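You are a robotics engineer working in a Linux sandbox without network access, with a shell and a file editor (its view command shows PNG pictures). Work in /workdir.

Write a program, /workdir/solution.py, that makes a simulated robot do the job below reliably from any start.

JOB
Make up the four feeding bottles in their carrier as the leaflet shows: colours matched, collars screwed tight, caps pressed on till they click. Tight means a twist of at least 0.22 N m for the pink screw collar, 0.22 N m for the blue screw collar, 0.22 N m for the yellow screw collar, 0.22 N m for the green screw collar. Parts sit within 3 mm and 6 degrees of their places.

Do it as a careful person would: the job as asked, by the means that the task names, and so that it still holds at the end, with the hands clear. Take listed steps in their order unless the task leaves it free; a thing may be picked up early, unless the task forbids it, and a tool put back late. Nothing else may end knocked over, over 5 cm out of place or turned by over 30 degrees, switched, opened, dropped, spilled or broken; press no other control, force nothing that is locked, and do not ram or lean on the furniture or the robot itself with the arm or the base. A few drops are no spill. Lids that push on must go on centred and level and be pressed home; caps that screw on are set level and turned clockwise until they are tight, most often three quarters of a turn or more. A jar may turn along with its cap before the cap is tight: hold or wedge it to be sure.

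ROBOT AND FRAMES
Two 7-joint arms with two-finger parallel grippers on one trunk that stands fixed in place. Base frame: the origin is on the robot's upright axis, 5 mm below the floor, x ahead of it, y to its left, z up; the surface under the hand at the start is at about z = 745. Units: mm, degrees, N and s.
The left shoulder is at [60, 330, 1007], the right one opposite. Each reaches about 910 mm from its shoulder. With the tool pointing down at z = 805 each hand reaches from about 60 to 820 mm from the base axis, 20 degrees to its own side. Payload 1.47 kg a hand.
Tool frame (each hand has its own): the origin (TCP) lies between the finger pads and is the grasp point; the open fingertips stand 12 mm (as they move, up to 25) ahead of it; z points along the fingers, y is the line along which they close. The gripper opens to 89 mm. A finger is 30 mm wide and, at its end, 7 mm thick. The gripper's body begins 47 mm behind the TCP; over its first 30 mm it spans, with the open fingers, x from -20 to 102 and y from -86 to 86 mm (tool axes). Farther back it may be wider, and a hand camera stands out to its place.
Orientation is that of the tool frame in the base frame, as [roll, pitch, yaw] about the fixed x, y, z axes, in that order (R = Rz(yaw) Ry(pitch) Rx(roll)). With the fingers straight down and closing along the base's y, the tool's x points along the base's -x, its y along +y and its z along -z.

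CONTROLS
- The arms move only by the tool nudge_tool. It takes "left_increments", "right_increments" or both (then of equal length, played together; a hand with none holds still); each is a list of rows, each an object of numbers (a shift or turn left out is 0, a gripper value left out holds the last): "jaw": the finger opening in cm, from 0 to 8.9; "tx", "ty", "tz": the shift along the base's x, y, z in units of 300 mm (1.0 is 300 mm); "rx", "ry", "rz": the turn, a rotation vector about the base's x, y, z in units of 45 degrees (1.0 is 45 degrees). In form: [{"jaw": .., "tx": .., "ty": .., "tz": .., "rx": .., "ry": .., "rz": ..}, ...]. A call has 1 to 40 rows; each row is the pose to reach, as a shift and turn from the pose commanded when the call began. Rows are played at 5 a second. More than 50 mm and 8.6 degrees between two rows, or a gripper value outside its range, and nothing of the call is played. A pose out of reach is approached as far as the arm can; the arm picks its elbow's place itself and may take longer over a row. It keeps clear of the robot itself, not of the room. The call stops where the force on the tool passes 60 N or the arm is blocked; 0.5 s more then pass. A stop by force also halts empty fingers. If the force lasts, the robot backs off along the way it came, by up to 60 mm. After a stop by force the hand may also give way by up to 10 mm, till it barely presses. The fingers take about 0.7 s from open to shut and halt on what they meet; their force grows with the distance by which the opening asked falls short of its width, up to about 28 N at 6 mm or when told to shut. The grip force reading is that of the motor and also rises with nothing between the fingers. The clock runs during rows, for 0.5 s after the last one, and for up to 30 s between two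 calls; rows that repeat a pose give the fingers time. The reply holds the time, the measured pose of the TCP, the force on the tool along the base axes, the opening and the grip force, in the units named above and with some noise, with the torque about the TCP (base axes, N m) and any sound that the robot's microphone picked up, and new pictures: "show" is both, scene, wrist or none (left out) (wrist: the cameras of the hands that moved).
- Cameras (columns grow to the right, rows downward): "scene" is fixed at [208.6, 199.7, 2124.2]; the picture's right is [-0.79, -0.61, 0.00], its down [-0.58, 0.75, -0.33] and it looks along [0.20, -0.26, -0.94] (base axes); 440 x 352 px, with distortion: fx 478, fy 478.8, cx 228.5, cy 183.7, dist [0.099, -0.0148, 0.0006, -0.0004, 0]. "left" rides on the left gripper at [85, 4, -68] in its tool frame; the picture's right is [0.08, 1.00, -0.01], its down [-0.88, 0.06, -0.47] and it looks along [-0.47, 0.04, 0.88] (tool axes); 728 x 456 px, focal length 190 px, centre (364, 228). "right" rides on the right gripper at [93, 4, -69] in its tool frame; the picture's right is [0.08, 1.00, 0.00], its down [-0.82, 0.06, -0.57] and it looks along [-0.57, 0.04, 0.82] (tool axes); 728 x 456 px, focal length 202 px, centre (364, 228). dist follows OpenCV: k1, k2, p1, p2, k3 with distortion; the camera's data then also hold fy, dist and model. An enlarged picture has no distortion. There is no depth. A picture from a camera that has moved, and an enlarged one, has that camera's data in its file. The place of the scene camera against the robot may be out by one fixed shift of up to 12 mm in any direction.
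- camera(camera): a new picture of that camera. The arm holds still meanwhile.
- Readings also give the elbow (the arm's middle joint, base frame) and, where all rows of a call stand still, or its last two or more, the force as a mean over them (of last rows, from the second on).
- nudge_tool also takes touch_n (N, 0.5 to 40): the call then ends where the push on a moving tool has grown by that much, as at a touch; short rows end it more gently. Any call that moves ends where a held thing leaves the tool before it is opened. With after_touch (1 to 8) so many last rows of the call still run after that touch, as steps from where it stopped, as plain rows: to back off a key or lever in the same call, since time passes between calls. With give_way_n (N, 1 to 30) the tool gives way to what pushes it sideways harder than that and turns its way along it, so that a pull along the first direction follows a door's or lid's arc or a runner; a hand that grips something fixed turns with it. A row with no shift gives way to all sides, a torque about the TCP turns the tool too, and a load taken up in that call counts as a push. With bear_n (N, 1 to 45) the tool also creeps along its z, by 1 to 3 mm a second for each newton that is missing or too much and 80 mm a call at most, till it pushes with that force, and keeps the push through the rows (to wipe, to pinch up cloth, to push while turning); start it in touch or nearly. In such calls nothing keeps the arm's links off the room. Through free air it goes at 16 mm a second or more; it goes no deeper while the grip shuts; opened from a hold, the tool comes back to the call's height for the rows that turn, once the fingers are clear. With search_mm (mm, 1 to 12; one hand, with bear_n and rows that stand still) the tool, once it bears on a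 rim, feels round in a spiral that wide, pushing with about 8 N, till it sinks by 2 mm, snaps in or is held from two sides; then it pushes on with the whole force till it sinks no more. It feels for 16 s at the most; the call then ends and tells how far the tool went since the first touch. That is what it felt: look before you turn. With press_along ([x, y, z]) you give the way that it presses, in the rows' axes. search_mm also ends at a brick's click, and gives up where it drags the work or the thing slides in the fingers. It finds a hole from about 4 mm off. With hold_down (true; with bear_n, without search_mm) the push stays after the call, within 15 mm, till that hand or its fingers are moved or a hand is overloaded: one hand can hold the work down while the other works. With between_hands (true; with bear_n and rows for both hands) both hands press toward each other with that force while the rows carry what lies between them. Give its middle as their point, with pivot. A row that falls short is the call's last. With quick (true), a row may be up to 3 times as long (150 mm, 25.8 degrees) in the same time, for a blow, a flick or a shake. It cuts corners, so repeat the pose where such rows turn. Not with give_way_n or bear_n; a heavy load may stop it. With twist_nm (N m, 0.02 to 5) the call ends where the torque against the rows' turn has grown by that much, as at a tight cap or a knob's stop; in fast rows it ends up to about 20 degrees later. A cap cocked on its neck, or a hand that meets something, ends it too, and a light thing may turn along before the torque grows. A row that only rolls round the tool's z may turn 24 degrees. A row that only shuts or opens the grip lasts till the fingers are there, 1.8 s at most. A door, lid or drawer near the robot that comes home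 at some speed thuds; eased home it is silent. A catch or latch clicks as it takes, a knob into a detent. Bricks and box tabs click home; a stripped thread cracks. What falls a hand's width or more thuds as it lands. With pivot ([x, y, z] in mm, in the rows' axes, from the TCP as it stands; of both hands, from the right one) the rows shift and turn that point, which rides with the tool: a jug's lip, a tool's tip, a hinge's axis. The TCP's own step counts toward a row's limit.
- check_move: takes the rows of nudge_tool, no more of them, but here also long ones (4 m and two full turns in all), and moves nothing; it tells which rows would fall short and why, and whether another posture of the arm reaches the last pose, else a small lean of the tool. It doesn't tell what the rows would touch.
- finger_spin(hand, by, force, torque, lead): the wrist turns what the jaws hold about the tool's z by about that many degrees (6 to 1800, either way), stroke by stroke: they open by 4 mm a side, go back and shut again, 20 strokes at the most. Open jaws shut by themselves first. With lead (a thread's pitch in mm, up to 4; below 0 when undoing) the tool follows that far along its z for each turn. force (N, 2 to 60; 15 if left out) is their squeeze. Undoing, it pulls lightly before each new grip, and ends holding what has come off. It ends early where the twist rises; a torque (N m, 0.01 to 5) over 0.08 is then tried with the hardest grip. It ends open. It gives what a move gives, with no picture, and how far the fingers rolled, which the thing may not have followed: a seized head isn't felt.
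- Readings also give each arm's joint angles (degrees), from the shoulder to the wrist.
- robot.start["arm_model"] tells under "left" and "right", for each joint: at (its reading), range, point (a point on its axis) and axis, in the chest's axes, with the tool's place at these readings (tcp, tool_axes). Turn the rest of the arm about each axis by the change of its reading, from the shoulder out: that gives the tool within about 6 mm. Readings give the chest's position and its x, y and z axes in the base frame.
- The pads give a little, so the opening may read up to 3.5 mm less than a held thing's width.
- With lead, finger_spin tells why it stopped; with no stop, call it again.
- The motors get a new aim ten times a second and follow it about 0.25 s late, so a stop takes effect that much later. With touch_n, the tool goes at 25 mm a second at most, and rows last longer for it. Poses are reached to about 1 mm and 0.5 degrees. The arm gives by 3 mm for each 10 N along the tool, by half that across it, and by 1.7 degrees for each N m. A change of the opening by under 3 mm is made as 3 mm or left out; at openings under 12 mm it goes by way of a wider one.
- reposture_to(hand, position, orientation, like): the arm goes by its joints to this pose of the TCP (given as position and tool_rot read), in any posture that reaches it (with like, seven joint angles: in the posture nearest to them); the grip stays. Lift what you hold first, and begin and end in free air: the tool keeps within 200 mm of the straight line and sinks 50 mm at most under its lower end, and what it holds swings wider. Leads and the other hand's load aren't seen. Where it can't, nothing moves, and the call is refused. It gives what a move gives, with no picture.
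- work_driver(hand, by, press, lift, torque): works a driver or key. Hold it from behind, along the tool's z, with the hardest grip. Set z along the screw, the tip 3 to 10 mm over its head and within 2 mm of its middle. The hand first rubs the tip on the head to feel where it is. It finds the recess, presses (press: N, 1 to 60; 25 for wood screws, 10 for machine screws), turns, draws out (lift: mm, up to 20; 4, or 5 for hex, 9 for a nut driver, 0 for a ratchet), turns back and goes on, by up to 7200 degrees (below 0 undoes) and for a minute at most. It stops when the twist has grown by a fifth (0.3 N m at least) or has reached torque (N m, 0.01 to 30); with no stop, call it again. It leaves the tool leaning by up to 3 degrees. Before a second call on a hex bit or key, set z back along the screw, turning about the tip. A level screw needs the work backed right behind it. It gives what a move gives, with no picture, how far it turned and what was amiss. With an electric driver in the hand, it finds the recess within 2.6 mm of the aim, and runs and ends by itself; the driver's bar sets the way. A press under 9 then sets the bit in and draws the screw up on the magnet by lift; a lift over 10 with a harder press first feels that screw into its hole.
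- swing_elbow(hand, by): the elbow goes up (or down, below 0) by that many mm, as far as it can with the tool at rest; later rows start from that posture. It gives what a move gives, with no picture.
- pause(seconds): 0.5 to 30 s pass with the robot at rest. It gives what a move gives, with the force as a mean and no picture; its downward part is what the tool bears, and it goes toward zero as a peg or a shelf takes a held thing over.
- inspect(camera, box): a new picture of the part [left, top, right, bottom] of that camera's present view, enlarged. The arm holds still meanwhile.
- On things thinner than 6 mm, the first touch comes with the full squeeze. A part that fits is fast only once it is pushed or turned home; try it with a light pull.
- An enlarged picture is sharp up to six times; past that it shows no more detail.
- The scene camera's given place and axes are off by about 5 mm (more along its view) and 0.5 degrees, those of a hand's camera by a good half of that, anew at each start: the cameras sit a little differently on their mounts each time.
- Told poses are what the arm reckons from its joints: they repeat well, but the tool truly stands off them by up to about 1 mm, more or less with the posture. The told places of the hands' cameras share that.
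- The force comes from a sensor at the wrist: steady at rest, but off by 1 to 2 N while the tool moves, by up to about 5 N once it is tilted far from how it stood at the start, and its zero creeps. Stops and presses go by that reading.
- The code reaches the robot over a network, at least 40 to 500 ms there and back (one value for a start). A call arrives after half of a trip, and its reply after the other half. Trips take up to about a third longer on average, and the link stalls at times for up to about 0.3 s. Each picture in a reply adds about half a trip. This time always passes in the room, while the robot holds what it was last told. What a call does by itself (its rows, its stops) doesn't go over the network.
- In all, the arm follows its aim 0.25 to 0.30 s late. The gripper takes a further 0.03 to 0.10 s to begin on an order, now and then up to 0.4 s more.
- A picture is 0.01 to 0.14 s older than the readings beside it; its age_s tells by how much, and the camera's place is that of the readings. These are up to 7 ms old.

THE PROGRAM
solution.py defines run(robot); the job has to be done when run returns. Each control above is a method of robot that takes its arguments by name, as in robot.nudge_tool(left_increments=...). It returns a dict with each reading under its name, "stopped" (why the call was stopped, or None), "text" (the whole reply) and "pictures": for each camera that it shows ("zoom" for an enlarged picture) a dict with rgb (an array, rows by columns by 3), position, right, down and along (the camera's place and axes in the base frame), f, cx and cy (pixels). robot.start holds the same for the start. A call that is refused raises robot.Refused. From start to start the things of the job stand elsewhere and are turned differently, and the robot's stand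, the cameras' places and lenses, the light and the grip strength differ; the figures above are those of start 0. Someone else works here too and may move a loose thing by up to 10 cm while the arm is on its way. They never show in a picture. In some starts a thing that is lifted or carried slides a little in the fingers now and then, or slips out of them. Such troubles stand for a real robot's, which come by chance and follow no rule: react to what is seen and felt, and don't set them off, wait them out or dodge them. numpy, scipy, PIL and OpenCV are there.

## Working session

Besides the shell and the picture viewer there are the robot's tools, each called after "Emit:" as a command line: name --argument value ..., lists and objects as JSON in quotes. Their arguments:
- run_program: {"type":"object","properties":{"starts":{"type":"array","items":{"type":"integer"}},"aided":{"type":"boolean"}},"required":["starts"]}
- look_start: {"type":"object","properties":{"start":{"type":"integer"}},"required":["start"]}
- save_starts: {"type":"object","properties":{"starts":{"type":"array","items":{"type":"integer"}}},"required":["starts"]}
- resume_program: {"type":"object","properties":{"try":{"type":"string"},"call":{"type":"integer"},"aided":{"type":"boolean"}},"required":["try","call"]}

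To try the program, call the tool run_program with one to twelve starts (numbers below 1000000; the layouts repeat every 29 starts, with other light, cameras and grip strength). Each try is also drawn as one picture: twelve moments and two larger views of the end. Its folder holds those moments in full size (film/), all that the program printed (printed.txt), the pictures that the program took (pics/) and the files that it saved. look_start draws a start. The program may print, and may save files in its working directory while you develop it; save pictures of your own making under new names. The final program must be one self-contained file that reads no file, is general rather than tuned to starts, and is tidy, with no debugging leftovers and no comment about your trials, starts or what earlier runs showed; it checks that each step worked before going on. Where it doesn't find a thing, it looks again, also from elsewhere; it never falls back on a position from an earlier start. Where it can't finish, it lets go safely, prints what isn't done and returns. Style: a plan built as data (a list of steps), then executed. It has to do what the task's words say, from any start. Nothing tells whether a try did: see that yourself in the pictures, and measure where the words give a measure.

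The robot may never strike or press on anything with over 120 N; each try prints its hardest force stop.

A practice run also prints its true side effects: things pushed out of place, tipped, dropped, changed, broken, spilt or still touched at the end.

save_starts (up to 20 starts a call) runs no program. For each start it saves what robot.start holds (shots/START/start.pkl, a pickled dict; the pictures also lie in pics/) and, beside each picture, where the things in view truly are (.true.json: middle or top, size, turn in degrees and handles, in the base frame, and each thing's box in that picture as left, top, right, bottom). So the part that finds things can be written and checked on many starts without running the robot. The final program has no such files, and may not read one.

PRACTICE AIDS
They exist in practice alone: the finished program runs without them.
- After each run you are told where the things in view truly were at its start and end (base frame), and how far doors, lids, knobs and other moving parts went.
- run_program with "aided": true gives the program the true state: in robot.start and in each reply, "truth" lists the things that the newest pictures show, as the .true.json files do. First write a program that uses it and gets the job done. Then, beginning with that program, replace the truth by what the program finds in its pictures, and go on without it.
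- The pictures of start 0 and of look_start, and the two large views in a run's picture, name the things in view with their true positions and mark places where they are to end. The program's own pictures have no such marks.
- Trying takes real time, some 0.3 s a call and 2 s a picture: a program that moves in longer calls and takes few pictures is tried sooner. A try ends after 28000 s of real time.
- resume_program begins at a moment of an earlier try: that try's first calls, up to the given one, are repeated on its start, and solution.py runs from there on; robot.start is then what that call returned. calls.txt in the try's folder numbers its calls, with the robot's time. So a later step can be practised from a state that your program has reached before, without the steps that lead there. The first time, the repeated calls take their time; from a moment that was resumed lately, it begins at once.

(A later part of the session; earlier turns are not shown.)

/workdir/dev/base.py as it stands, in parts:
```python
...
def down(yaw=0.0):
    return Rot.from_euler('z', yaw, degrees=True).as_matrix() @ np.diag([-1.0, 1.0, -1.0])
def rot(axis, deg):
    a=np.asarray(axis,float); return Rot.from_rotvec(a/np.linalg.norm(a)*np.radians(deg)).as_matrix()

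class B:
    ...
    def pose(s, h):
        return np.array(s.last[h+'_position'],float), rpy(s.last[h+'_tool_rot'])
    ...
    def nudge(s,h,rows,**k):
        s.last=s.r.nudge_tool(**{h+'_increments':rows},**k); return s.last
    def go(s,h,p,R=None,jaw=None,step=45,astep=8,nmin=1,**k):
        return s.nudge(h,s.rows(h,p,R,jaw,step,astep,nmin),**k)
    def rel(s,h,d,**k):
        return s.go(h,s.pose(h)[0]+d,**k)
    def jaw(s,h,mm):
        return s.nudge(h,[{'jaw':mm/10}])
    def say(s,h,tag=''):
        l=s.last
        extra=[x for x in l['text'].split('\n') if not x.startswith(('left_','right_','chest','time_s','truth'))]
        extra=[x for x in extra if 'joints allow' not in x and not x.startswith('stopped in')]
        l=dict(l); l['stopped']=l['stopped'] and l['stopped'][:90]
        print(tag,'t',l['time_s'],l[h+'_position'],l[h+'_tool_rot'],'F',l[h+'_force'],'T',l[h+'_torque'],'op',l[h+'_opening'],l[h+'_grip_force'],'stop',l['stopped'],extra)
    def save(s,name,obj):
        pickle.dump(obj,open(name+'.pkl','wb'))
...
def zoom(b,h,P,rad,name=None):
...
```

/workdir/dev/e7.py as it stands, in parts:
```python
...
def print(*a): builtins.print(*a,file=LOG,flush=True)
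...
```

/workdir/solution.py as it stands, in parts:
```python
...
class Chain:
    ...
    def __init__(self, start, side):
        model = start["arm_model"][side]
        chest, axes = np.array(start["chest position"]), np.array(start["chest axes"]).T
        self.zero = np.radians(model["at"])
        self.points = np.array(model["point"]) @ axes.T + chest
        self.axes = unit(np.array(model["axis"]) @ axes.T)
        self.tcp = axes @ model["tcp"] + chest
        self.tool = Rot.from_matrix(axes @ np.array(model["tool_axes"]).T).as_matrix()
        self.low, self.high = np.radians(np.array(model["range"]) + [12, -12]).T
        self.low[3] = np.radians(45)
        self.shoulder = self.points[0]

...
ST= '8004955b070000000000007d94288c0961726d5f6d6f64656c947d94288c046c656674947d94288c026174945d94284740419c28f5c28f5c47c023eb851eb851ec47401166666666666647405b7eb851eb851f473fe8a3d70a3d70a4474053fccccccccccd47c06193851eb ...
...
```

View /workdir/pics/a.png

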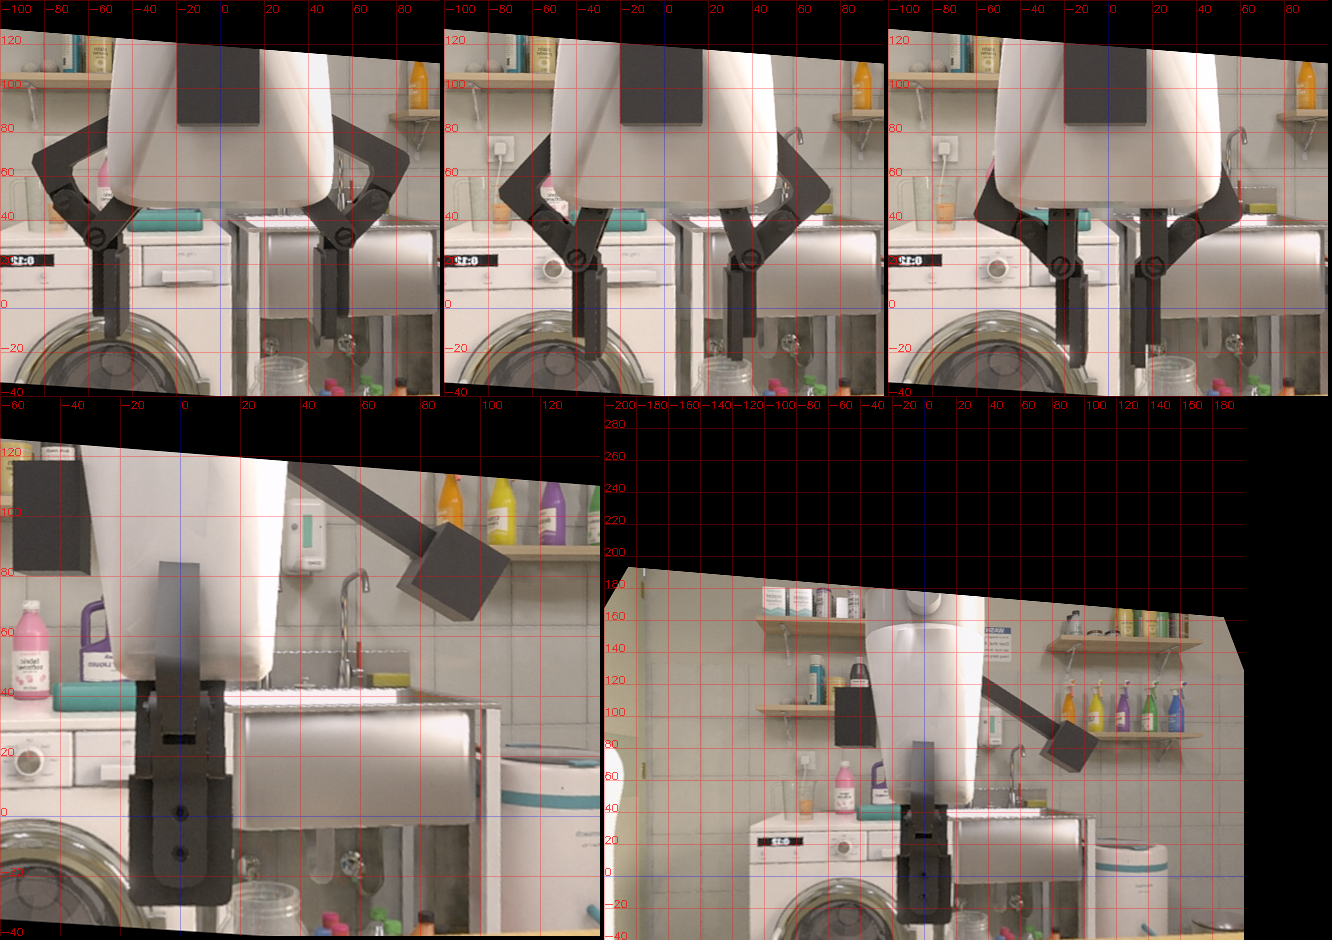

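View /workdir/pics/b.png

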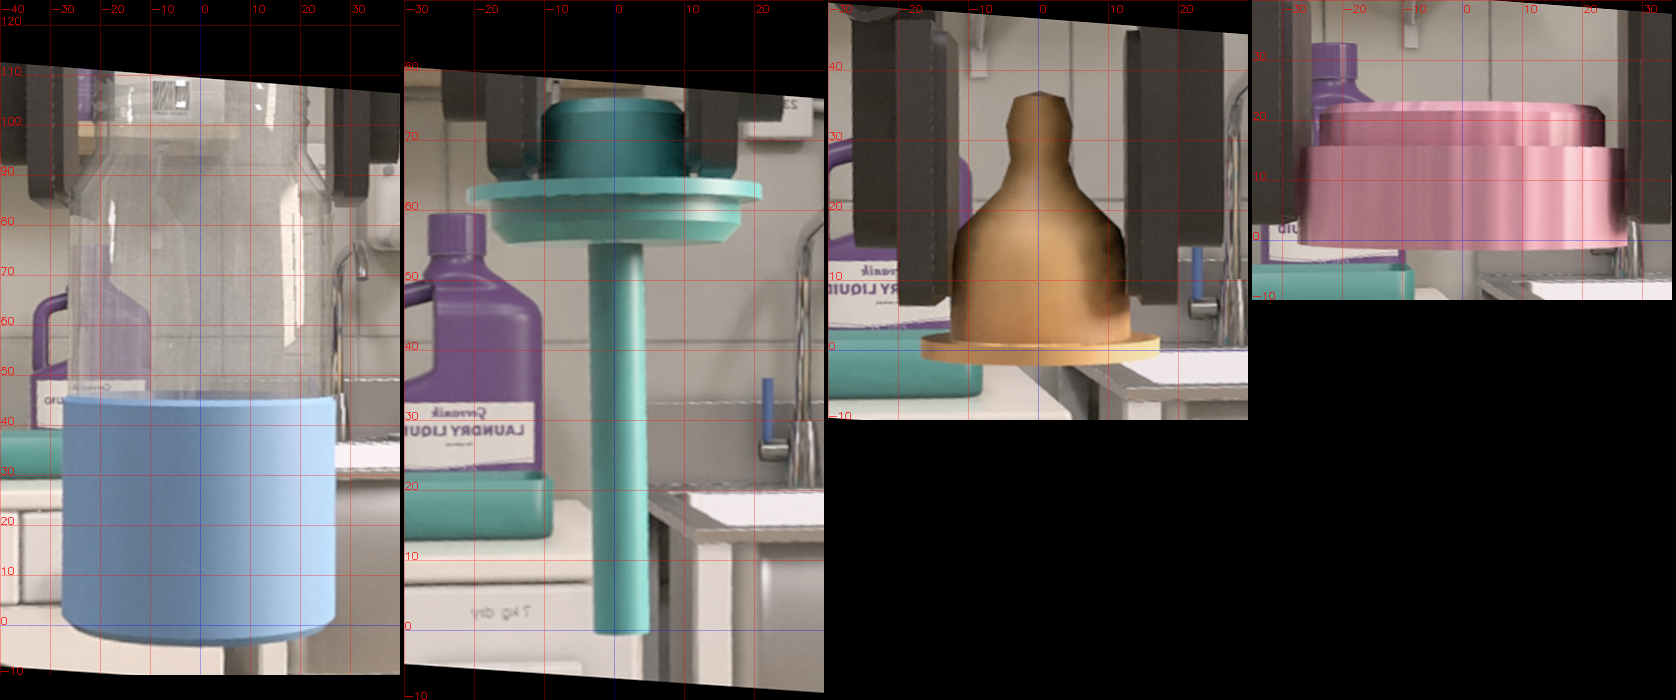

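```bash
mkdir -p /workdir/dev/src && cd /workdir && cat > dev/src/a_head.py <<'EOF'
"""Make up four feeding bottles in their carrier.

The hand cameras find the parts by matching the outlines of their known shapes. The parts are then
stacked in the leaflet's order; one hand holds each bottle while the other screws its collar tight,
and each cap is pressed until it clicks. Lengths are in mm, forces in N, twists in N m.
"""
from dataclasses import dataclass, field, replace
from functools import lru_cache
from itertools import product

import cv2
import numpy as np
from scipy.ndimage import map_coordinates
from scipy.optimize import linear_sum_assignment
from scipy.spatial import cKDTree
from scipy.spatial.transform import Rotation as Rot

X, Y, Z = np.eye(3)


class Trouble(Exception):
    """A step did not work out."""


# ---------------------------------------------------------------- geometry

def unit(v):
    v = np.asarray(v, float)
    return v / np.maximum(np.linalg.norm(v, axis=-1, keepdims=True), 1e-9)


def length(v):
    return np.linalg.norm(v, axis=-1)


def turn(axis, degrees):
    """Rotation matrix (or a stack of them) about an axis."""
    return Rot.from_rotvec(np.multiply.outer(np.radians(degrees), unit(axis))).as_matrix()


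def angle(a, b):
    return np.degrees(np.arccos(np.clip(np.sum(unit(a) * unit(b), -1), -1, 1)))


def frame(z, y=(0.01, 1.0, 0.001)):
    """Axes (as columns) with the given z, and a y as near as can be to the given one."""
    x = unit(np.cross(y, z))
    return np.stack([x, np.cross(z, x), z], -1)


def leaning(tilt, heading):
    """Unit vectors that lean from the vertical by tilt toward heading (degrees)."""
    tilt, heading = np.broadcast_arrays(np.radians(tilt), np.radians(heading))
    return np.stack([np.sin(tilt) * np.cos(heading), np.sin(tilt) * np.sin(heading), np.cos(tilt)], -1)


def along_line(corners, step):
    """Points at most a step apart along a line through the corners."""
    corners = np.asarray(corners, float)
    runs = [np.linspace(a, b, int(length(b - a) / step) + 1, endpoint=False) for a, b in zip(corners, corners[1:])]
    return np.vstack(runs + [corners[-1:]])


def grid(*axes):
    return np.stack(np.meshgrid(*axes, indexing="ij"), -1).reshape(-1, len(axes)).astype(float)

EOF
cat > dev/src/d_kin.py <<'EOF'

# ---------------------------------------------------------------- the robot's own shape

class Chain:
    """Batched forward and inverse kinematics of one arm, from the robot's own arm model."""

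    EASY = np.radians([0, 15, 0, 100, 0, 70, 0])

    def __init__(self, start, side):
        model = start["arm_model"][side]
        chest, axes = np.array(start["chest position"]), np.array(start["chest axes"]).T
        self.zero = np.radians(model["at"])
        self.points = np.array(model["point"]) @ axes.T + chest
        self.axes = unit(np.array(model["axis"]) @ axes.T)
        self.tcp = axes @ model["tcp"] + chest
        self.tool = Rot.from_matrix(axes @ np.array(model["tool_axes"]).T).as_matrix()
        self.low, self.high = np.radians(np.array(model["range"]) + [15, -15]).T
        self.low[[3, 5]] = np.radians([45, -40])

    def forward(self, q):
        """TCP, tool axes, joint points and joint axes for rows of joint angles."""
        R, t = np.tile(np.eye(3), (len(q), 1, 1)), np.zeros((len(q), 3))
        points, axes = [], []
        for j in range(7):
            points.append(R @ self.points[j] + t)
            axes.append(R @ self.axes[j])
            R = R @ Rot.from_rotvec(np.outer(q[:, j] - self.zero[j], self.axes[j])).as_matrix()
            t = points[-1] - R @ self.points[j]
        return R @ self.tcp + t, R @ self.tool, np.stack(points, 1), np.stack(axes, 1)

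    def solve(self, p, R, rounds=40):
        """Elbow-up postures for rows of tool poses, and a strain for each (infinite when out of reach)."""
        wrist = p - 250 * R[:, :, 2] - self.points[0]
        q = np.tile(self.EASY, (len(p), 1))
        q[:, 0] = np.arctan2(wrist[:, 1], wrist[:, 0]) * np.sign(self.axes[0, 2])
        for i in range(rounds):
            at, tool, points, axes = self.forward(q)
            spin = Rot.from_matrix(R @ tool.transpose(0, 2, 1)).as_rotvec()
            error = np.hstack([(p - at) / 300, spin if i > 4 else np.cross(tool[:, :, 2], R[:, :, 2])])
            J = np.concatenate([np.cross(axes, at[:, None] - points) / 300, axes], 2)
            J = J * np.where((q <= self.low) | (q >= self.high), [0.3] * 6 + [1], 1.0)[..., None]
            ease = (self.EASY - q) * [0, 0, 0.3, 0, 0.03, 0.03, 0] * (i < rounds - 10)
            gram = J.transpose(0, 2, 1) @ J + 0.003 * np.eye(6)
            step = (J @ np.linalg.solve(gram, (error - np.einsum("nji,nj->ni", J, ease))[..., None]))[..., 0] + ease
            q += step / np.maximum(1, np.abs(step[:, :6]).max(1, keepdims=True) / 0.4)
            q[:, :6] = np.clip(q[:, :6], self.low[:6], self.high[:6])
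        q[:, 6] = (q[:, 6] + np.pi) % (2 * np.pi) - np.pi
        reached = (length(error) < 0.01) & (np.abs(q[:, 6]) < self.high[6] - 0.2)
        return q, np.where(reached, (q - self.EASY) ** 2 @ [0.05, 0, 0.5, 0.3, 0.25, 0.15, 0.15], np.inf)


def fingertip(opening):
    """How far the fingertips stand ahead of the TCP."""
    return float(np.interp(opening, [22, 44, 56, 70, 89], [24.8, 23.3, 21.4, 18.2, 12.0]))


def finger_balls(opening):
    """Balls (x, y, z, radius) in the tool frame that fill both fingers."""
    tip, y = fingertip(opening), opening / 2
    balls = np.vstack([grid(np.linspace(-12, 12, 5), [y + 3.5], [tip - 3, tip - 8], [3.5]),
                       grid([-9, 0, 9], [y + 6.5], tip - np.array([15, 25, 35, 44]), [6.5])])
    return np.vstack([balls, balls * [1, -1, 1, 1]])


def palm_balls(opening, camera):
    """Balls in the tool frame that fill the finger links, the gripper's body, its camera and the wrist."""
    knuckle = (opening / 2 + 12, fingertip(opening) - 48)
    bend = (np.interp(opening, [0, 20, 56, 89], [45, 54, 69, 80]), np.interp(opening, [20, 56, 89], [-46, -54, -65]))
    links = np.array([(0, y, z, 9) for y, z in along_line([knuckle, bend, (50, -80)], 13)])
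    body = [grid([-15, 2, 19], [-40, -20, 0, 20, 40], [-56], [10.5]), grid([2], [-24, 0, 24], [-77], [30]),
            grid([0], [-15, 15], [-108, -135], [38]), grid([0], [0], [-170, -205, -245], [44]),
            grid([-44], [-9, 9], [-92, -109], [15]), [(*(camera + [7, 0, -13]), 21)],
            [(*(camera / 2 + [22, 0, -66]), 13)]]
    return np.vstack([links, links * [1, -1, 1, 1], *body])


def arm_balls(chain, q):
    """Balls in the base frame along the forearm and around the wrist, for rows of joint angles."""
    _, _, points, axes = chain.forward(q)
    elbow, wrist = points[:, 3], points[:, 5]
    centres = [wrist + (elbow - wrist) * k for k in (0.17, 0.35, 0.55, 0.78, 1)]
    centres += [wrist + axes[:, 5] * k for k in (-35, 35)]
    return np.concatenate([np.stack(centres, 1), np.full((len(q), len(centres), 1), 58.0)], 2)


def carried(balls, p, R):
    """Tool-frame balls at rows of tool poses."""
    centres = p[:, None] + balls[:, :3] @ R.transpose(0, 2, 1)
    return np.concatenate([centres, np.broadcast_to(balls[:, 3:], (*centres.shape[:2], 1))], 2)


def gap_between(balls, others):
    """Least gap between each row of balls and one other set of balls."""
    a, b = balls[..., :3], others[:, :3]
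    apart = np.sqrt(np.maximum((a ** 2).sum(-1)[..., None] + (b ** 2).sum(-1) - 2 * a @ b.T, 0))
    return (apart - balls[..., 3:] - others[:, 3]).min((-1, -2))

EOF
cat > dev/f1.py <<'EOF'
exec(open('dev/src/a_head.py').read()+open('dev/src/d_kin.py').read())
import pickle,json,time,sys
def cloud(prof,P,s):
    out=[]
    for r,z in along_line(np.array(prof)*s,3):
        a=np.linspace(0,2*np.pi,int(r*2)+1,endpoint=False); out.append(np.c_[r*np.cos(a),r*np.sin(a),a*0+z])
    return np.vstack(out)+P
STACK=[(33,0),(33,36),(27.5,36),(26.3,95),(21,105),(27,114),(27,130),(22,137),(15,138),(5,148),(4,160),(0,160)]
def grasp(z0,z1,w,g):
    t=np.tan(np.radians(abs(g))+1e-6); c=np.clip(0.15*(z1-z0)*(1/t-t),-12,15)
    sg=1 if g>=0 else -1
    axis=np.array([np.sin(np.radians(g)),0,-np.cos(np.radians(g))])
    corner=np.array([-15*sg,0,fingertip(w)])
    side=np.array([np.cos(np.radians(g)),0,np.sin(np.radians(g))])*sg
    return corner+c*side-axis*z0,axis
def poses(F,g,az):
    R=turn(Z,az)@frame(g[1],Y).T
    return F-R@g[0],R
AZ=np.arange(0,360,10)
if __name__=='__main__':
  for k in range(29):
    st=pickle.load(open(f'shots/{k}/start.pkl','rb'))
    K=None
    for c in ('scene','left','right'):
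        for t in json.load(open(f'shots/{k}/pics/000_{c}.true.json'))['things']:
            if 'carrier' in t['name']: K=t
    s=K['size'][0]/180; tz=K['foot_top_z'][0]
    P=[np.array([*K['centre'][:2],tz])+turn(Z,K['yaw'])@np.array([a*46,b*46,0])*s for a in(1,-1) for b in (1,-1)]
    C={h:Chain(st,h) for h in('left','right')}
    cam={h:Rot.from_euler('xyz',st[h+'_tool_rot'],degrees=True).as_matrix().T@(st['pictures'][h]['position']-st[h+'_position']) for h in C}
    line=[]; t0=time.time()
    for i in range(4):
        oth=cKDTree(np.vstack([cloud(STACK,P[j],s) for j in range(4) if j!=i])); own=cKDTree(cloud(STACK,P[i],s))
        def ev(h,g,w):
            p,R=poses(P[i],g,AZ); q,sn=C[h].solve(p,R)
            fb=carried(finger_balls(w+9),p,R); pb=np.concatenate([carried(palm_balls(w+9,cam[h]),p,R),arm_balls(C[h],q)],1)
            al=np.concatenate([fb,pb],1)
            cl=np.minimum((oth.query(al[...,:3],distance_upper_bound=80)[0]-al[...,3]).min(1),(own.query(pb[...,:3],distance_upper_bound=80)[0]-pb[...,3]).min(1))
            cl=np.minimum(cl,(al[...,2]-al[...,3]).min(1)-tz-15)
            cl=np.minimum(cl,(al[:,-7:,2]-58).min(1)-tz-50)
            return al,np.where(np.isfinite(sn),cl,-9),q
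        best=(0,)
        for h,o in (('left','right'),('right','left')):
            T=[(g,*ev(o,grasp(117*s,130*s,54*s,g),54*s)) for g in (0,15,-15,30,-30)]
            for g in (60,70,80,-60,-70):
              for z0 in (52,68):
                al,cl,q=ev(h,grasp(z0*s,95*s,53*s,g),53*s)
                for a in np.where(cl>3)[0][::2]:
                    for tg,tal,tcl,tq in T:
                        ok=tcl>3
                        if not ok.any(): continue
                        ok[ok]=gap_between(tal[ok],al[a])>15
                        run=max(len(x) for x in ''.join('01'[int(v)] for v in np.r_[ok,ok]).split('0'))
                        sc=min(run,13)-abs(tg)/100+min(cl[a],8)/100
                        if sc>best[0]: best=(sc,h[0],g,z0,int(AZ[a]),tg,run*10-10)
        line.append(best[1:])
    print(k,K['centre'][:2],line,round(time.time()-t0),flush=True)
EOF
timeout 570 python3 dev/f1.py
```

```text
0 [597.0, -92.0] [('r', 80, 52, 280, 30, 80), ('l', 80, 52, 190, -15, 90), ('l', 80, 52, 80, 30, 100), ('r', 80, 52, 110, -15, 100)] 4
1 [713.0, -66.0] [(), ('r', 80, 52, 260, 30, 60), (), ('l', 80, 52, 80, 30, 90)] 4
2 [527.0, 11.0] [('r', 80, 52, 280, 30, 120), ('l', 80, 52, 220, -15, 90), ('l', 80, 52, 60, 30, 110), ('r', 80, 52, 120, -15, 100)] 4
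3 [555.0, 88.0] [('l', 80, 52, 60, 30, 130), ('l', 80, 52, 60, 30, 120), ('r', 80, 52, 150, -30, 100), ('r', 80, 52, 270, 30, 120)] 4
4 [597.0, -51.0] [('r', 80, 52, 280, 30, 90), ('r', 80, 52, 300, 30, 120), ('l', 80, 52, 70, 30, 130), ('l', 80, 52, 210, -15, 100)] 4
5 [493.0, 119.0] [('r', 80, 52, 280, 30, 120), ('l', 80, 52, 250, -15, 90), ('l', 80, 52, 40, 30, 120), ('r', 80, 52, 140, -15, 100)] 4
6 [537.0, 56.0] [('r', 80, 52, 270, 30, 110), ('l', 80, 52, 220, -15, 100), ('l', 80, 52, 60, 30, 120), ('r', 80, 52, 130, -15, 90)] 5
7 [578.0, 61.0] [('r', 80, 52, 290, 30, 110), ('r', 80, 52, 140, -15, 90), ('r', 80, 52, 290, 30, 110), ('l', 80, 52, 70, 30, 100)] 4
8 [610.0, -1.0] [('r', 80, 52, 130, -15, 90), ('l', 80, 52, 70, 30, 100), ('r', 80, 52, 280, 30, 110), ('r', 80, 52, 270, 30, 70)] 4
9 [567.0, 150.0] [('r', 80, 52, 160, -15, 90), ('l', 80, 52, 70, 30, 100), ('r', 80, 52, 280, 30, 120), ('r', 80, 52, 270, 30, 120)] 4
10 [509.0, -66.0] [('l', 80, 52, 50, 30, 100), ('r', 80, 52, 280, 30, 110), ('r', 80, 52, 100, -15, 90), ('l', 80, 52, 200, -15, 80)] 4
11 [526.0, -42.0] [('r', 80, 68, 280, 30, 100), ('l', 80, 52, 210, -15, 100), ('l', 80, 52, 60, 30, 120), ('l', 80, 52, 50, 30, 120)] 4
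12 [496.0, 41.0] [('l', 80, 52, 50, 30, 130), ('r', 80, 52, 290, 30, 110), ('r', 80, 52, 130, -15, 90), ('l', 80, 52, 230, -15, 90)] 4
13 [466.0, -15.0] [('r', 80, 52, 310, 30, 120), ('l', 80, 52, 230, -15, 80), ('l', 80, 52, 40, 30, 120), ('r', 80, 52, 120, -15, 100)] 5
14 [635.0, 103.0] [('r', 80, 52, 280, 15, 90), ('r', 80, 52, 270, 30, 120), ('l', 80, 52, 80, 30, 50), ('r', 80, 52, 150, -15, 100)] 3
15 [582.0, 40.0] [('r', 80, 52, 280, 30, 110), ('r', 80, 52, 280, 30, 120), ('l', 80, 52, 60, 30, 100), ('r', 80, 52, 130, -15, 100)] 4
16 [695.0, -58.0] [('l', 80, 52, 90, 30, 60), ('r', 80, 52, 270, 30, 40), ('l', 80, 52, 90, 30, 100), ('l', 80, 52, 190, -15, 100)] 4
17 [501.0, 12.0] [('r', 80, 52, 290, 30, 100), ('l', 80, 52, 220, -15, 90), ('l', 80, 52, 50, 30, 130), ('r', 80, 52, 120, -15, 80)] 4
18 [440.0, 109.0] [('l', 60, 68, 60, 0, -10), ('r', 80, 52, 290, 30, 130), ('r', 80, 52, 140, -15, 90), ('r', 70, 52, 300, 30, 40)] 4
19 [607.0, 61.0] [('l', 80, 52, 70, 30, 120), ('l', 80, 52, 70, 30, 90), ('l', 80, 52, 220, -15, 90), ('r', 80, 52, 280, 30, 110)] 4
20 [539.0, -152.0] [('r', 80, 52, 300, 30, 120), ('l', 80, 52, 180, -15, 100), ('l', 80, 52, 70, 30, 120), ('l', 80, 52, 70, 30, 120)] 4
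21 [543.0, 18.0] [('l', 80, 52, 60, 30, 130), ('r', 80, 52, 280, 30, 130), ('r', 80, 52, 130, -15, 90), ('l', 80, 52, 220, -15, 90)] 4
22 [616.0, -19.0] [('l', 80, 52, 80, 30, 90), ('r', 80, 52, 280, 30, 90), ('l', 80, 52, 60, 30, 120), ('l', 80, 52, 200, -15, 90)] 4
23 [707.0, 93.0] [(), (), ('r', 80, 52, 150, -15, 100), ('r', 80, 52, 270, 30, 80)] 4
24 [615.0, 80.0] [('l', 80, 52, 80, 30, 60), ('r', 80, 52, 280, 15, 90), ('l', 80, 52, 80, 30, 100), ('r', 80, 52, 280, 30, 110)] 4
25 [607.0, -71.0] [('r', 80, 52, 280, 30, 90), ('l', 80, 52, 190, -15, 80), ('l', 80, 52, 80, 30, 100), ('l', 80, 52, 80, 30, 120)] 4
26 [539.0, 7.0] [('r', 80, 52, 290, 30, 120), ('l', 80, 52, 210, -15, 90), ('l', 80, 52, 60, 30, 130), ('r', 80, 52, 120, -15, 100)] 4
27 [605.0, 4.0] [('l', 80, 52, 60, 30, 130), ('l', 70, 52, 70, 30, 40), ('r', 80, 52, 140, -15, 100), ('r', 80, 52, 290, 30, 110)] 4
28 [650.0, 79.0] [('l', 80, 52, 70, 30, 110), (), ('r', 80, 52, 160, -15, 90), ('r', 80, 52, 280, 30, 110)] 4
```

```bash
cd /workdir && cat > dev/e8.py <<'EOF'
import builtins
LOG=open('log.txt','w')
def print(*a): builtins.print(*a,file=LOG,flush=True)
def T_(b,n): return [t for t in b.last['truth'] if t['name']==n][0]
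def yaws(b):
    B_,C=T_(b,'pink feeding bottle'),T_(b,'pink screw collar')
    l=b.last
    print('   t',l['time_s'],'z',l['right_position'][2],'yaw',l['right_tool_rot'][2],'F',l['right_force'],'Tz',l['right_torque'][2],'LTz',l['left_torque'][2],'| bottle',B_['yaw'],B_['tilt'],'collar',C['foot_top_z'],C['yaw'],C['tilt'],'turned',(175-C['yaw']+B_['yaw'])%360,l['stopped'] and l['stopped'][:80],[k+str(l[k]) for k in l if 'ound' in k or 'heard' in k])
def euler(R): return [float(x) for x in Rot.from_matrix(R).as_euler('xyz',degrees=True)]
def run(robot):
    b=B(robot); H='right'
    st=pickle.loads(bytes.fromhex(ST))
    C=Chain(st,'left')
    P=np.array([582.3,51.2,731+70.]); R=rot([0,0,1],140-180)@rot([0,1,0],-80)@down(180)
    T=P-R[:,2]*10; pre=T-R[:,2]*60+[0,0,150]
    q,s=C.solve(pre[None],R[None]); print(np.degrees(q).round(),s)
    like=np.degrees(q[0])
    if like[5]<10: like[4]=150*np.sign(like[4] or 1)*-1; like[5]=40; like[6]-=170*np.sign(like[6])
    R=rot([0,0,1],110-180)@rot([0,1,0],-80)@down(180)
    T=P-R[:,2]*10; pre=T-R[:,2]*40+[0,0,150]
    q,s=C.solve(pre[None],R[None]); print(np.degrees(q).round(),s)
    b.jaw(H,62); p0=b.pose(H)[0]; yaws(b)
    b.go(H,p0,down(160))
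    b.rel('left',[0,30,70])
    b.last=robot.reposture_to(hand='left',position=list(pre),orientation=euler(R),like=list(np.degrees(q[0]))); b.say('left'); print(b.last['left_joint angles'])
    b.go('left',T-R[:,2]*40,R,jaw=64); b.say('left'); b.go('left',T,R,step=10,touch_n=6); b.say('left'); print(b.last['left_joint angles'],np.degrees(C.solve(T[None],R[None])[0]).round())
    b.jaw('left',0); b.say('left'); yaws(b)
    r=robot.check_move(right_increments=[{'rz':k*8/45} for k in range(1,20)]); print(r['text'])
    r=robot.check_move(right_increments=[{'rz':-k*8/45} for k in range(1,20)]); print(r['text'])
    z=0; done=False
    for stroke in range(6):
        b.go(H,p0+[0,0,z],down(150))
        b.jaw(H,0); yaws(b)
        b.nudge(H,[{'rz':-(k+1)*5/45,'tz':-(k+1)*5/360*4/300} for k in range(16)],twist_nm=0.1); yaws(b)
        if b.last['stopped']:
            b.say(H)
            for i in range(14):
                b.nudge(H,[{'rz':-2/45},{'rz':-4/45}]); yaws(b)
                if abs(b.last['right_torque'][2])>1.2: break
            done=abs(b.last['right_torque'][2])>0.3
        z-=0.8
        b.jaw(H,62)
        if done: break
    yaws(b); b.rel(H,[0,0,100]); b.jaw('left',64); b.go('left',T-R[:,2]*40,R); b.go('left',T-R[:,2]*80+[0,0,60],R)
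    b.go(H,[*P[:2],1000],down(180),jaw=70)
    xy=[476.4,-221.2]; D=down(180)
    b.go(H,[*xy,1000],D); b.go(H,[*xy,800],D); b.go(H,[*xy,760],D,step=10,touch_n=6); b.jaw(H,0); b.say(H,'cap 0')
    b.go(H,[*xy,1000],D); b.go(H,[*P[:2],1000],D)
    Q=T_(b,'pink screw collar')['centre']
    b.go(H,[Q[0]-.7,Q[1],900],D,show='wrist'); b.save('held_cap',b.last)
    b.go(H,[Q[0]-.7,Q[1],875],D,step=2,touch_n=4); b.say(H,'touch')
    zoom(b,'left',[Q[0],Q[1],870],40,'s_cap1')
    for f in (10,20,30,40):
        b.rel(H,[0,0,-20],step=2,touch_n=f); b.say(H,'push%d'%f)
    zoom(b,'left',[Q[0],Q[1],870],40,'s_cap2')
    b.jaw(H,70); b.rel(H,[0,0,60]); b.jaw(H,12)
    b.rel(H,[0,0,-30],step=3,touch_n=3); b.say(H,'top')
    for f in (20,40):
        b.rel(H,[0,0,-20],step=2,touch_n=f); b.say(H,'top%d'%f)
    b.nudge(H,[{}]*5,bear_n=45); b.say(H,'bear')
    b.rel(H,[0,0,60])
    zoom(b,'left',[Q[0],Q[1],870],40,'s_cap3')
EOF
python3 - <<'EOF'
import pickle
s=pickle.load(open('shots/2/start.pkl','rb'))
st={k:s[k] for k in ('arm_model','chest position','chest axes')}
open('solution.py','w').write(open('dev/src/a_head.py').read()+open('dev/src/d_kin.py').read()+open('dev/base.py').read()+'\nST=%r\n'%pickle.dumps(st).hex()+open('dev/e8.py').read())
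EOF
python3 -c "
exec(open('solution.py').read())
import builtins
st=pickle.loads(bytes.fromhex(ST)); C=Chain(st,'left')
for az in (140,125,110,100):
  P=np.array([582.3,51.2,731+70.]); R=rot([0,0,1],az-180)@rot([0,1,0],-80)@down(180); T=P-R[:,2]*10
  for p in (T,T-R[:,2]*40,T-R[:,2]*40+[0,0,150]):
    q,s=C.solve(p[None],R[None]); builtins.print(az,np.degrees(q).round(),s,C.forward(q)[2][0,5:].round())
"; rm -f log.txt
```

```text
140 [[-48. 103.  67. 136. -17. -40. -94.]] [inf] [[344. 167. 853.]
 [463. 141. 833.]]
140 [[  18.   26.    1.  142.  157.   69. -176.]] [inf] [[365. 226. 927.]
 [432. 178. 836.]]
140 [[  22.   -1.   -0.  144.  154.   45. -164.]] [inf] [[ 355.  215. 1075.]
 [ 432.  178.  986.]]
125 [[  11.   34.    3.  129.  135.   66. -169.]] [inf] [[432. 239. 919.]
 [492. 180. 829.]]
125 [[   7.   30.    2.  135.  131.   69. -169.]] [inf] [[410. 272. 926.]
 [469. 212. 836.]]
125 [[  12.    4.    0.  140.  125.   55. -150.]] [inf] [[ 390.  260. 1068.]
 [ 469.  212.  986.]]
110 [[   5.   38.    4.  120.  112.   69. -160.]] [inf] [[476. 268. 916.]
 [528. 199. 829.]]
110 [[   1.   35.    3.  124.  108.   71. -161.]] [inf] [[463. 306. 923.]
 [515. 236. 836.]]
110 [[   4.   12.    1.  130.  103.   67. -142.]] [1.82270233] [[ 442.  300. 1062.]
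 [ 515.  236.  986.]]
100 [[   2.   42.    4.  113.   99.   72. -155.]] [inf] [[509. 283. 914.]
 [555. 206. 829.]]
100 [[  -3.   40.    4.  115.   94.   74. -155.]] [inf] [[502. 322. 920.]
 [548. 245. 836.]]
100 [[  -0.   18.    2.  121.   92.   75. -139.]] [1.56026207] [[ 484.  321. 1059.]
 [ 548.  245.  986.]]
```

```bash
cd /workdir && python3 - <<'EOF'
s=open('dev/src/d_kin.py').read()
s=s.replace('''            ease = (self.EASY - q) * [0, 0, 0.3, 0, 0.03, 0.03, 0] * (i < rounds - 10)
''','''            ease = (self.EASY - q) * [0, 0, 0.3, 0, 0.03, 0.03, 0.02] * (i < rounds - 10)
''')
s=s.replace('''            q[:, :6] = np.clip(q[:, :6], self.low[:6], self.high[:6])
        q[:, 6] = (q[:, 6] + np.pi) % (2 * np.pi) - np.pi
        reached = (length(error) < 0.01) & (np.abs(q[:, 6]) < self.high[6] - 0.2)
''','''            q[:, :6] = np.clip(q[:, :6], self.low[:6], self.high[:6])
            q[:, 6] = (q[:, 6] + np.pi) % (2 * np.pi) - np.pi
        reached = (length(error) < 0.01) & (np.abs(q[:, 6]) < self.high[6])
''').replace('[15, -15]','[12, -12]')
open('dev/src/d_kin.py','w').write(s)
import pickle
s=pickle.load(open('shots/2/start.pkl','rb'))
st={k:s[k] for k in ('arm_model','chest position','chest axes')}
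open('solution.py','w').write(open('dev/src/a_head.py').read()+open('dev/src/d_kin.py').read()+open('dev/base.py').read()+'\nST=%r\n'%pickle.dumps(st).hex()+open('dev/e8.py').read().replace('110-180','122-180').replace('down(160)','down(140)').replace('down(150)','down(162)'))
EOF
python3 -c "
exec(open('solution.py').read())
import builtins
st=pickle.loads(bytes.fromhex(ST)); C=Chain(st,'left')
for az in (122,110,100):
  P=np.array([582.3,51.2,731+70.]); R=rot([0,0,1],az-180)@rot([0,1,0],-80)@down(180); T=P-R[:,2]*10
  for p in (T,T-R[:,2]*40,T-R[:,2]*40+[0,0,150]):
    q,s=C.solve(p[None],R[None]); builtins.print(az,np.degrees(q).round(),s,C.forward(q)[2][0,5:].round())
"; rm -f log.txt
```

```text
122 [[  13.   34.   -0.  128.  131.   68. -166.]] [inf] [[439. 245. 918.]
 [499. 185. 829.]]
122 [[   8.   30.   -0.  133.  127.   70. -167.]] [inf] [[420. 279. 926.]
 [478. 218. 836.]]
122 [[  10.    5.   -0.  138.  120.   58. -148.]] [2.25067327] [[ 400.  268. 1066.]
 [ 478.  218.  986.]]
110 [[   7.   38.    2.  120.  113.   70. -160.]] [2.17868344] [[476. 268. 916.]
 [528. 199. 829.]]
110 [[   2.   35.    2.  124.  108.   72. -161.]] [2.12678203] [[463. 306. 923.]
 [515. 236. 836.]]
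110 [[   4.   12.    1.  130.  103.   67. -142.]] [1.82297666] [[ 442.  300. 1062.]
 [ 515.  236.  986.]]
100 [[   3.   42.    4.  113.   99.   72. -155.]] [1.85918257] [[509. 283. 914.]
 [555. 206. 829.]]
100 [[  -2.   40.    4.  115.   94.   74. -155.]] [1.80177168] [[502. 322. 920.]
 [548. 245. 836.]]
100 [[  -0.   18.    2.  121.   92.   75. -139.]] [1.56036622] [[ 484.  321. 1059.]
 [ 548.  245.  986.]]
```

Emit:
resume_program --try "007_start2" --call 79 --aided true

```text
start 2: the program ran to its end; ended at 296 s after 78 calls; force stops 0; side effects: fb cap2 is still touched; picture: runs/011_start2/film.png
truly, at the start (base frame, mm): bottle carrier middle [527.0, 11.0, 749.0], turned -97.0 degrees; pink feeding bottle middle [494.0, -359.0, 790.0], turned -173.0 degrees; vent tube middle [632.0, 283.0, 773.0], turned -14.0 degrees; latex teat middle [482.0, 314.0, 754.0], turned -91.0 degrees; blue feeding bottle middle [531.0, -170.0, 790.0], turned 158.0 degrees; vent tube middle [571.0, 250.0, 773.0], turned -23.0 degrees; latex teat middle [426.0, 270.0, 754.0], turned 67.0 degrees; yellow feeding bottle middle [637.0, 398.0, 790.0], turned 133.0 degrees; vent tube middle [535.0, -280.0, 749.0], turned -43.0 degrees; latex teat middle [378.0, -269.0, 754.0], turned -67.0 degrees; green feeding bottle middle [641.0, 217.0, 790.0], turned 49.0 degrees; vent tube middle [438.0, -289.0, 773.0], turned -16.0 degrees; latex teat middle [312.0, -265.0, 754.0], turned -75.0 degrees; pink screw collar middle [315.0, -196.0, 746.0], turned 18.0 degrees; teat cap middle [581.0, 322.0, 755.0], turned -4.0 degrees; blue screw collar middle [431.0, 381.0, 746.0], turned -103.0 degrees
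truly, at the end (base frame, mm): bottle carrier middle [526.0, 14.0, 749.0], turned -99.0 degrees; pink feeding bottle middle [579.0, 53.0, 828.0], turned 173.0 degrees; vent tube middle [632.0, 283.0, 773.0], turned -14.0 degrees; latex teat middle [482.0, 314.0, 754.0], turned -91.0 degrees; blue feeding bottle middle [531.0, -170.0, 790.0], turned 158.0 degrees; vent tube middle [571.0, 250.0, 773.0], turned -23.0 degrees; latex teat middle [426.0, 270.0, 754.0], turned 67.0 degrees; yellow feeding bottle middle [637.0, 398.0, 790.0], turned 133.0 degrees; vent tube middle [540.0, -285.0, 749.0], turned -43.0 degrees; green feeding bottle middle [641.0, 217.0, 790.0], turned 49.0 degrees; vent tube middle [579.0, 54.0, 859.0], turned -46.0 degrees; latex teat middle [312.0, -265.0, 754.0], turned -75.0 degrees; pink screw collar middle [579.0, 55.0, 884.0], turned -116.0 degrees; teat cap middle [581.0, 322.0, 755.0], turned -4.0 degrees; blue screw collar middle [431.0, 381.0, 746.0], turned -103.0 degrees; teat cap middle [492.0, 227.0, 755.0], turned 159.0 degrees
```

```bash
cd /workdir && cut -c1-330 runs/011_start2/log.txt; ls runs/011_start2/pics
```

```text
[[  19.   -5.    1.  147.  152.   46. -163.]] [inf]
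[[  10.    5.   -0.  138.  120.   58. -148.]] [2.25067327]
   t 168.9 z 871.1 yaw -0.2 F [0.1, -0.1, 0.2] Tz 0.0 LTz 0.64 | bottle -156.0 0 collar [846.0, 869.0] 19.0 0 turned 0.0 None []
 t 174.3 [556.5, 92.9, 959.2] [179.8, -80.2, -57.8] F [-3.6, -1.4, -0.2] T [0.0, -0.09, 0.56] op 88.8 0.0 stop None []
[11.7, 5.2, -1.5, 138.2, 120.5, 58.0, -148.5]
 t 175.7 [556.4, 93.9, 810.1] [-179.7, -79.9, -58.3] F [-3.3, -1.4, -0.6] T [-0.02, -0.12, 0.52] op 64.0 0.1 stop None []
 t 178.7 [576.7, 58.8, 802.8] [179.8, -79.8, -57.9] F [-3.6, -1.5, -0.2] T [0.01, -0.1, 0.57] op 64.0 0.1 stop None []
[13.0, 34.2, -0.2, 127.5, 130.7, 67.4, -165.9] [[  13.   34.   -0.  128.  131.   68. -166.]]
 t 180.3 [577.0, 59.6, 803.0] [179.8, -79.8, -57.9] F [-3.8, -1.7, 0.0] T [0.01, -0.09, 0.55] op 54.9 27.8 stop None []
   t 180.3 z 871.0 yaw -39.8 F [-0.2, -0.2, 0.0] Tz 0.0 LTz 0.55 | bottle -154.0 0 collar [846.0, 869.0] 21.0 0 turned 0.0 None []
every row is in reach
right hand would fall short: row 17, 18, 19 (row 17: joint 7 at its end (1 is at the shoulder); short by 0.0 mm and 6.0 degrees; another posture of the arm reaches the last pose)
   t 183.2 z 871.5 yaw -18.2 F [0.0, 0.2, 2.4] Tz 0.01 LTz 0.56 | bottle -154.0 0 collar [846.0, 869.0] 21.0 0 turned 0.0 None []
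   t 187.0 z 870.6 yaw -98.2 F [-0.3, -0.1, 2.7] Tz 0.03 LTz 0.55 | bottle -154.0 0 collar [845.0, 868.0] -59.0 0 turned 80.0 None []
   t 192.4 z 870.9 yaw -17.9 F [-0.1, -0.1, -0.1] Tz 0.01 LTz 0.57 | bottle -154.0 0 collar [845.0, 868.0] -59.0 0 turned 80.0 None []
   t 196.2 z 869.9 yaw -98.1 F [0.5, 0.2, 1.6] Tz 0.02 LTz 0.56 | bottle -154.0 0 collar [844.0, 867.0] -139.0 0 turned 160.0 None []
   t 201.7 z 869.2 yaw -17.8 F [0.1, -0.1, 0.0] Tz 0.01 LTz 0.59 | bottle -154.0 0 collar [844.0, 867.0] -139.0 0 turned 160.0 None []
   t 205.6 z 868.0 yaw -98.0 F [-0.4, -0.5, 0.1] Tz 0.02 LTz 0.58 | bottle -154.0 0 collar [843.0, 867.0] 141.0 0 turned 240.0 None []
   t 210.9 z 869.0 yaw -17.9 F [-0.1, -0.1, 0.1] Tz 0.01 LTz 0.59 | bottle -154.0 0 collar [843.0, 867.0] 141.0 0 turned 240.0 None []
   t 214.8 z 867.8 yaw -97.9 F [-0.2, 0.0, 0.2] Tz 0.02 LTz 0.58 | bottle -154.0 0 collar [842.0, 866.0] 61.0 0 turned 320.0 None []
   t 219.9 z 868.8 yaw -17.9 F [0.5, 1.1, 1.4] Tz 0.03 LTz 0.56 | bottle -154.0 0 collar [842.0, 866.0] 61.0 0 turned 320.0 None []
   t 223.8 z 868.2 yaw -97.9 F [1.3, 1.4, 2.3] Tz 0.02 LTz 0.53 | bottle -154.0 0 collar [841.0, 865.0] -19.0 0 turned 40.0 None []
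   t 229.1 z 867.6 yaw -17.8 F [0.0, 0.2, 0.3] Tz 0.0 LTz 0.58 | bottle -154.0 0 collar [841.0, 865.0] -19.0 0 turned 40.0 None []
   t 231.9 z 867.0 yaw -66.8 F [0.1, 0.3, -0.1] Tz -0.12 LTz 0.71 | bottle -153.0 0 collar [841.0, 864.0] -68.0 0 turned 90.0 stopped in row 12 (right hand): the torque grew by the amount asked; the command []
 t 231.9 [582.7, 50.8, 867.0] [179.8, -0.2, -66.8] F [0.1, 0.3, -0.1] T [-0.02, -0.07, -0.12] op 55.2 27.5 stop stopped in row 12 (right hand): the torque grew by the amount asked; the commanded pose is []
   t 232.9 z 867.0 yaw -69.8 F [-0.2, 0.1, 0.0] Tz 0.15 LTz 0.43 | bottle -154.0 0 collar [841.0, 864.0] -71.0 0 turned 92.0 None []
   t 234.0 z 866.9 yaw -74.1 F [-0.1, 0.0, 0.1] Tz 0.17 LTz 0.41 | bottle -154.0 0 collar [841.0, 864.0] -76.0 0 turned 97.0 None []
   t 235.0 z 866.9 yaw -78.1 F [-0.3, -0.1, 0.0] Tz 0.19 LTz 0.38 | bottle -154.0 0 collar [841.0, 864.0] -80.0 0 turned 101.0 None []
   t 236.0 z 866.8 yaw -82.0 F [0.1, -0.4, 0.0] Tz 0.38 LTz 0.18 | bottle -154.0 0 collar [841.0, 864.0] -84.0 0 turned 105.0 None []
   t 237.0 z 866.8 yaw -84.5 F [-0.5, -0.8, 0.3] Tz 1.0 LTz -0.4 | bottle -156.0 0 collar [841.0, 864.0] -86.0 0 turned 105.0 None []
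   t 238.0 z 866.9 yaw -88.7 F [-1.7, 0.6, -0.1] Tz 0.94 LTz -0.35 | bottle -160.0 0 collar [841.0, 864.0] -90.0 0 turned 105.0 None []
   t 239.0 z 866.9 yaw -92.8 F [-1.3, 1.1, 0.3] Tz 0.84 LTz -0.22 | bottle -164.0 0 collar [841.0, 864.0] -94.0 0 turned 105.0 None []
   t 240.0 z 866.9 yaw -97.0 F [-1.3, 1.1, 0.1] Tz 0.72 LTz -0.1 | bottle -168.0 0 collar [841.0, 864.0] -98.0 0 turned 105.0 None []
   t 241.1 z 866.9 yaw -101.2 F [-0.8, 1.0, 0.3] Tz 0.59 LTz 0.03 | bottle -173.0 0 collar [841.0, 864.0] -102.0 0 turned 104.0 None []
   t 242.1 z 866.9 yaw -105.4 F [-1.1, 0.5, 0.0] Tz 0.52 LTz 0.07 | bottle -177.0 0 collar [841.0, 864.0] -106.0 0 turned 104.0 None []
   t 243.2 z 866.9 yaw -108.6 F [-1.5, 1.0, 0.2] Tz 0.82 LTz -0.22 | bottle 180.0 0 collar [841.0, 864.0] -110.0 0 turned 105.0 None []
   t 244.2 z 867.0 yaw -112.5 F [-2.0, 0.6, 0.3] Tz 1.01 LTz -0.38 | bottle 178.0 0 collar [841.0, 864.0] -111.0 0 turned 104.0 None []
   t 245.3 z 867.1 yaw -116.5 F [-3.5, 0.9, 1.1] Tz 1.11 LTz -0.5 | bottle 174.0 1 collar [841.0, 865.0] -115.0 1 turned 104.0 None []
   t 246.3 z 867.0 yaw -120.8 F [-3.3, 2.3, 0.1] Tz 0.92 LTz -0.31 | bottle 170.0 1 collar [841.0, 865.0] -119.0 1 turned 104.0 None []
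   t 248.1 z 867.1 yaw -120.2 F [-0.2, 0.2, 0.0] Tz 0.01 LTz 0.58 | bottle 172.0 0 collar [841.0, 864.0] -118.0 0 turned 105.0 None []
cap 0 t 264.6 [476.7, -220.5, 761.3] [179.9, 0.0, 0.0] F [-0.3, 0.1, 2.2] T [-0.03, 0.0, 0.0] op 51.2 27.2 stop None []
touch t 272.1 [579.9, 54.6, 890.7] [180.0, 0.1, 0.1] F [-0.6, 0.0, 0.8] T [-0.01, -0.08, 0.0] op 51.2 27.2 stop stopped in row 8 (right hand): the force on the tool changed by as much as was asked; the  []
push10 t 274.1 [579.9, 54.8, 890.3] [180.0, -0.5, 0.0] F [-0.2, 0.0, 0.4] T [0.07, -0.05, 0.0] op 51.2 27.3 stop stopped in row 6 (right hand): the force on the tool changed by as much as was asked; the  []
push20 t 276.8 [581.9, 56.2, 888.8] [-179.9, -0.4, 0.0] F [-0.2, 0.0, 0.0] T [0.01, -0.04, 0.0] op 54.0 27.9 stop stopped in row 10 (right hand): the force on the tool changed by as much as was asked; the []
push30 t 279.4 [585.3, 56.0, 881.1] [-179.7, -0.8, -0.2] F [-0.3, -2.9, 14.7] T [-0.13, 0.16, 0.03] op 54.0 27.8 stop None []
push40 t 282.1 [587.8, 56.4, 878.8] [180.0, -1.5, -0.1] F [-5.4, -8.0, 35.9] T [-0.62, 0.33, 0.07] op 54.0 27.5 stop None ['heard: snap']
top t 287.4 [581.7, 56.2, 909.5] [-179.9, -0.3, -0.1] F [-0.3, -0.2, 0.2] T [0.03, -0.05, 0.0] op 48.0 27.9 stop stopped in row 2 (right hand): the force on the tool changed by as much as was asked; the  []
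top20 t 289.9 [583.0, 56.2, 909.5] [-179.8, -0.6, -0.2] F [0.5, -0.6, 0.2] T [-0.05, -0.13, -0.01] op 48.0 28.4 stop stopped in row 10 (right hand): the force on the tool changed by as much as was asked; the []
top40 t 292.5 [584.3, 57.5, 909.7] [-179.9, -1.3, -0.1] F [-3.3, -4.5, 24.7] T [-0.46, 0.2, 0.08] op 48.0 27.7 stop None []
bear t 294.1 [587.0, 58.6, 898.0] [-179.2, -1.7, -0.2] F [-4.0, -6.0, 34.1] T [-0.26, 0.18, 0.03] op 52.4 27.8 stop None []
167_right.json
167_right.png
169_left.json
169_left.png
170_zoom.json
170_zoom.png
176_left.json
176_left.png
177_zoom.json
177_zoom.png
187_left.json
187_left.png
188_zoom.json
188_zoom.png
```

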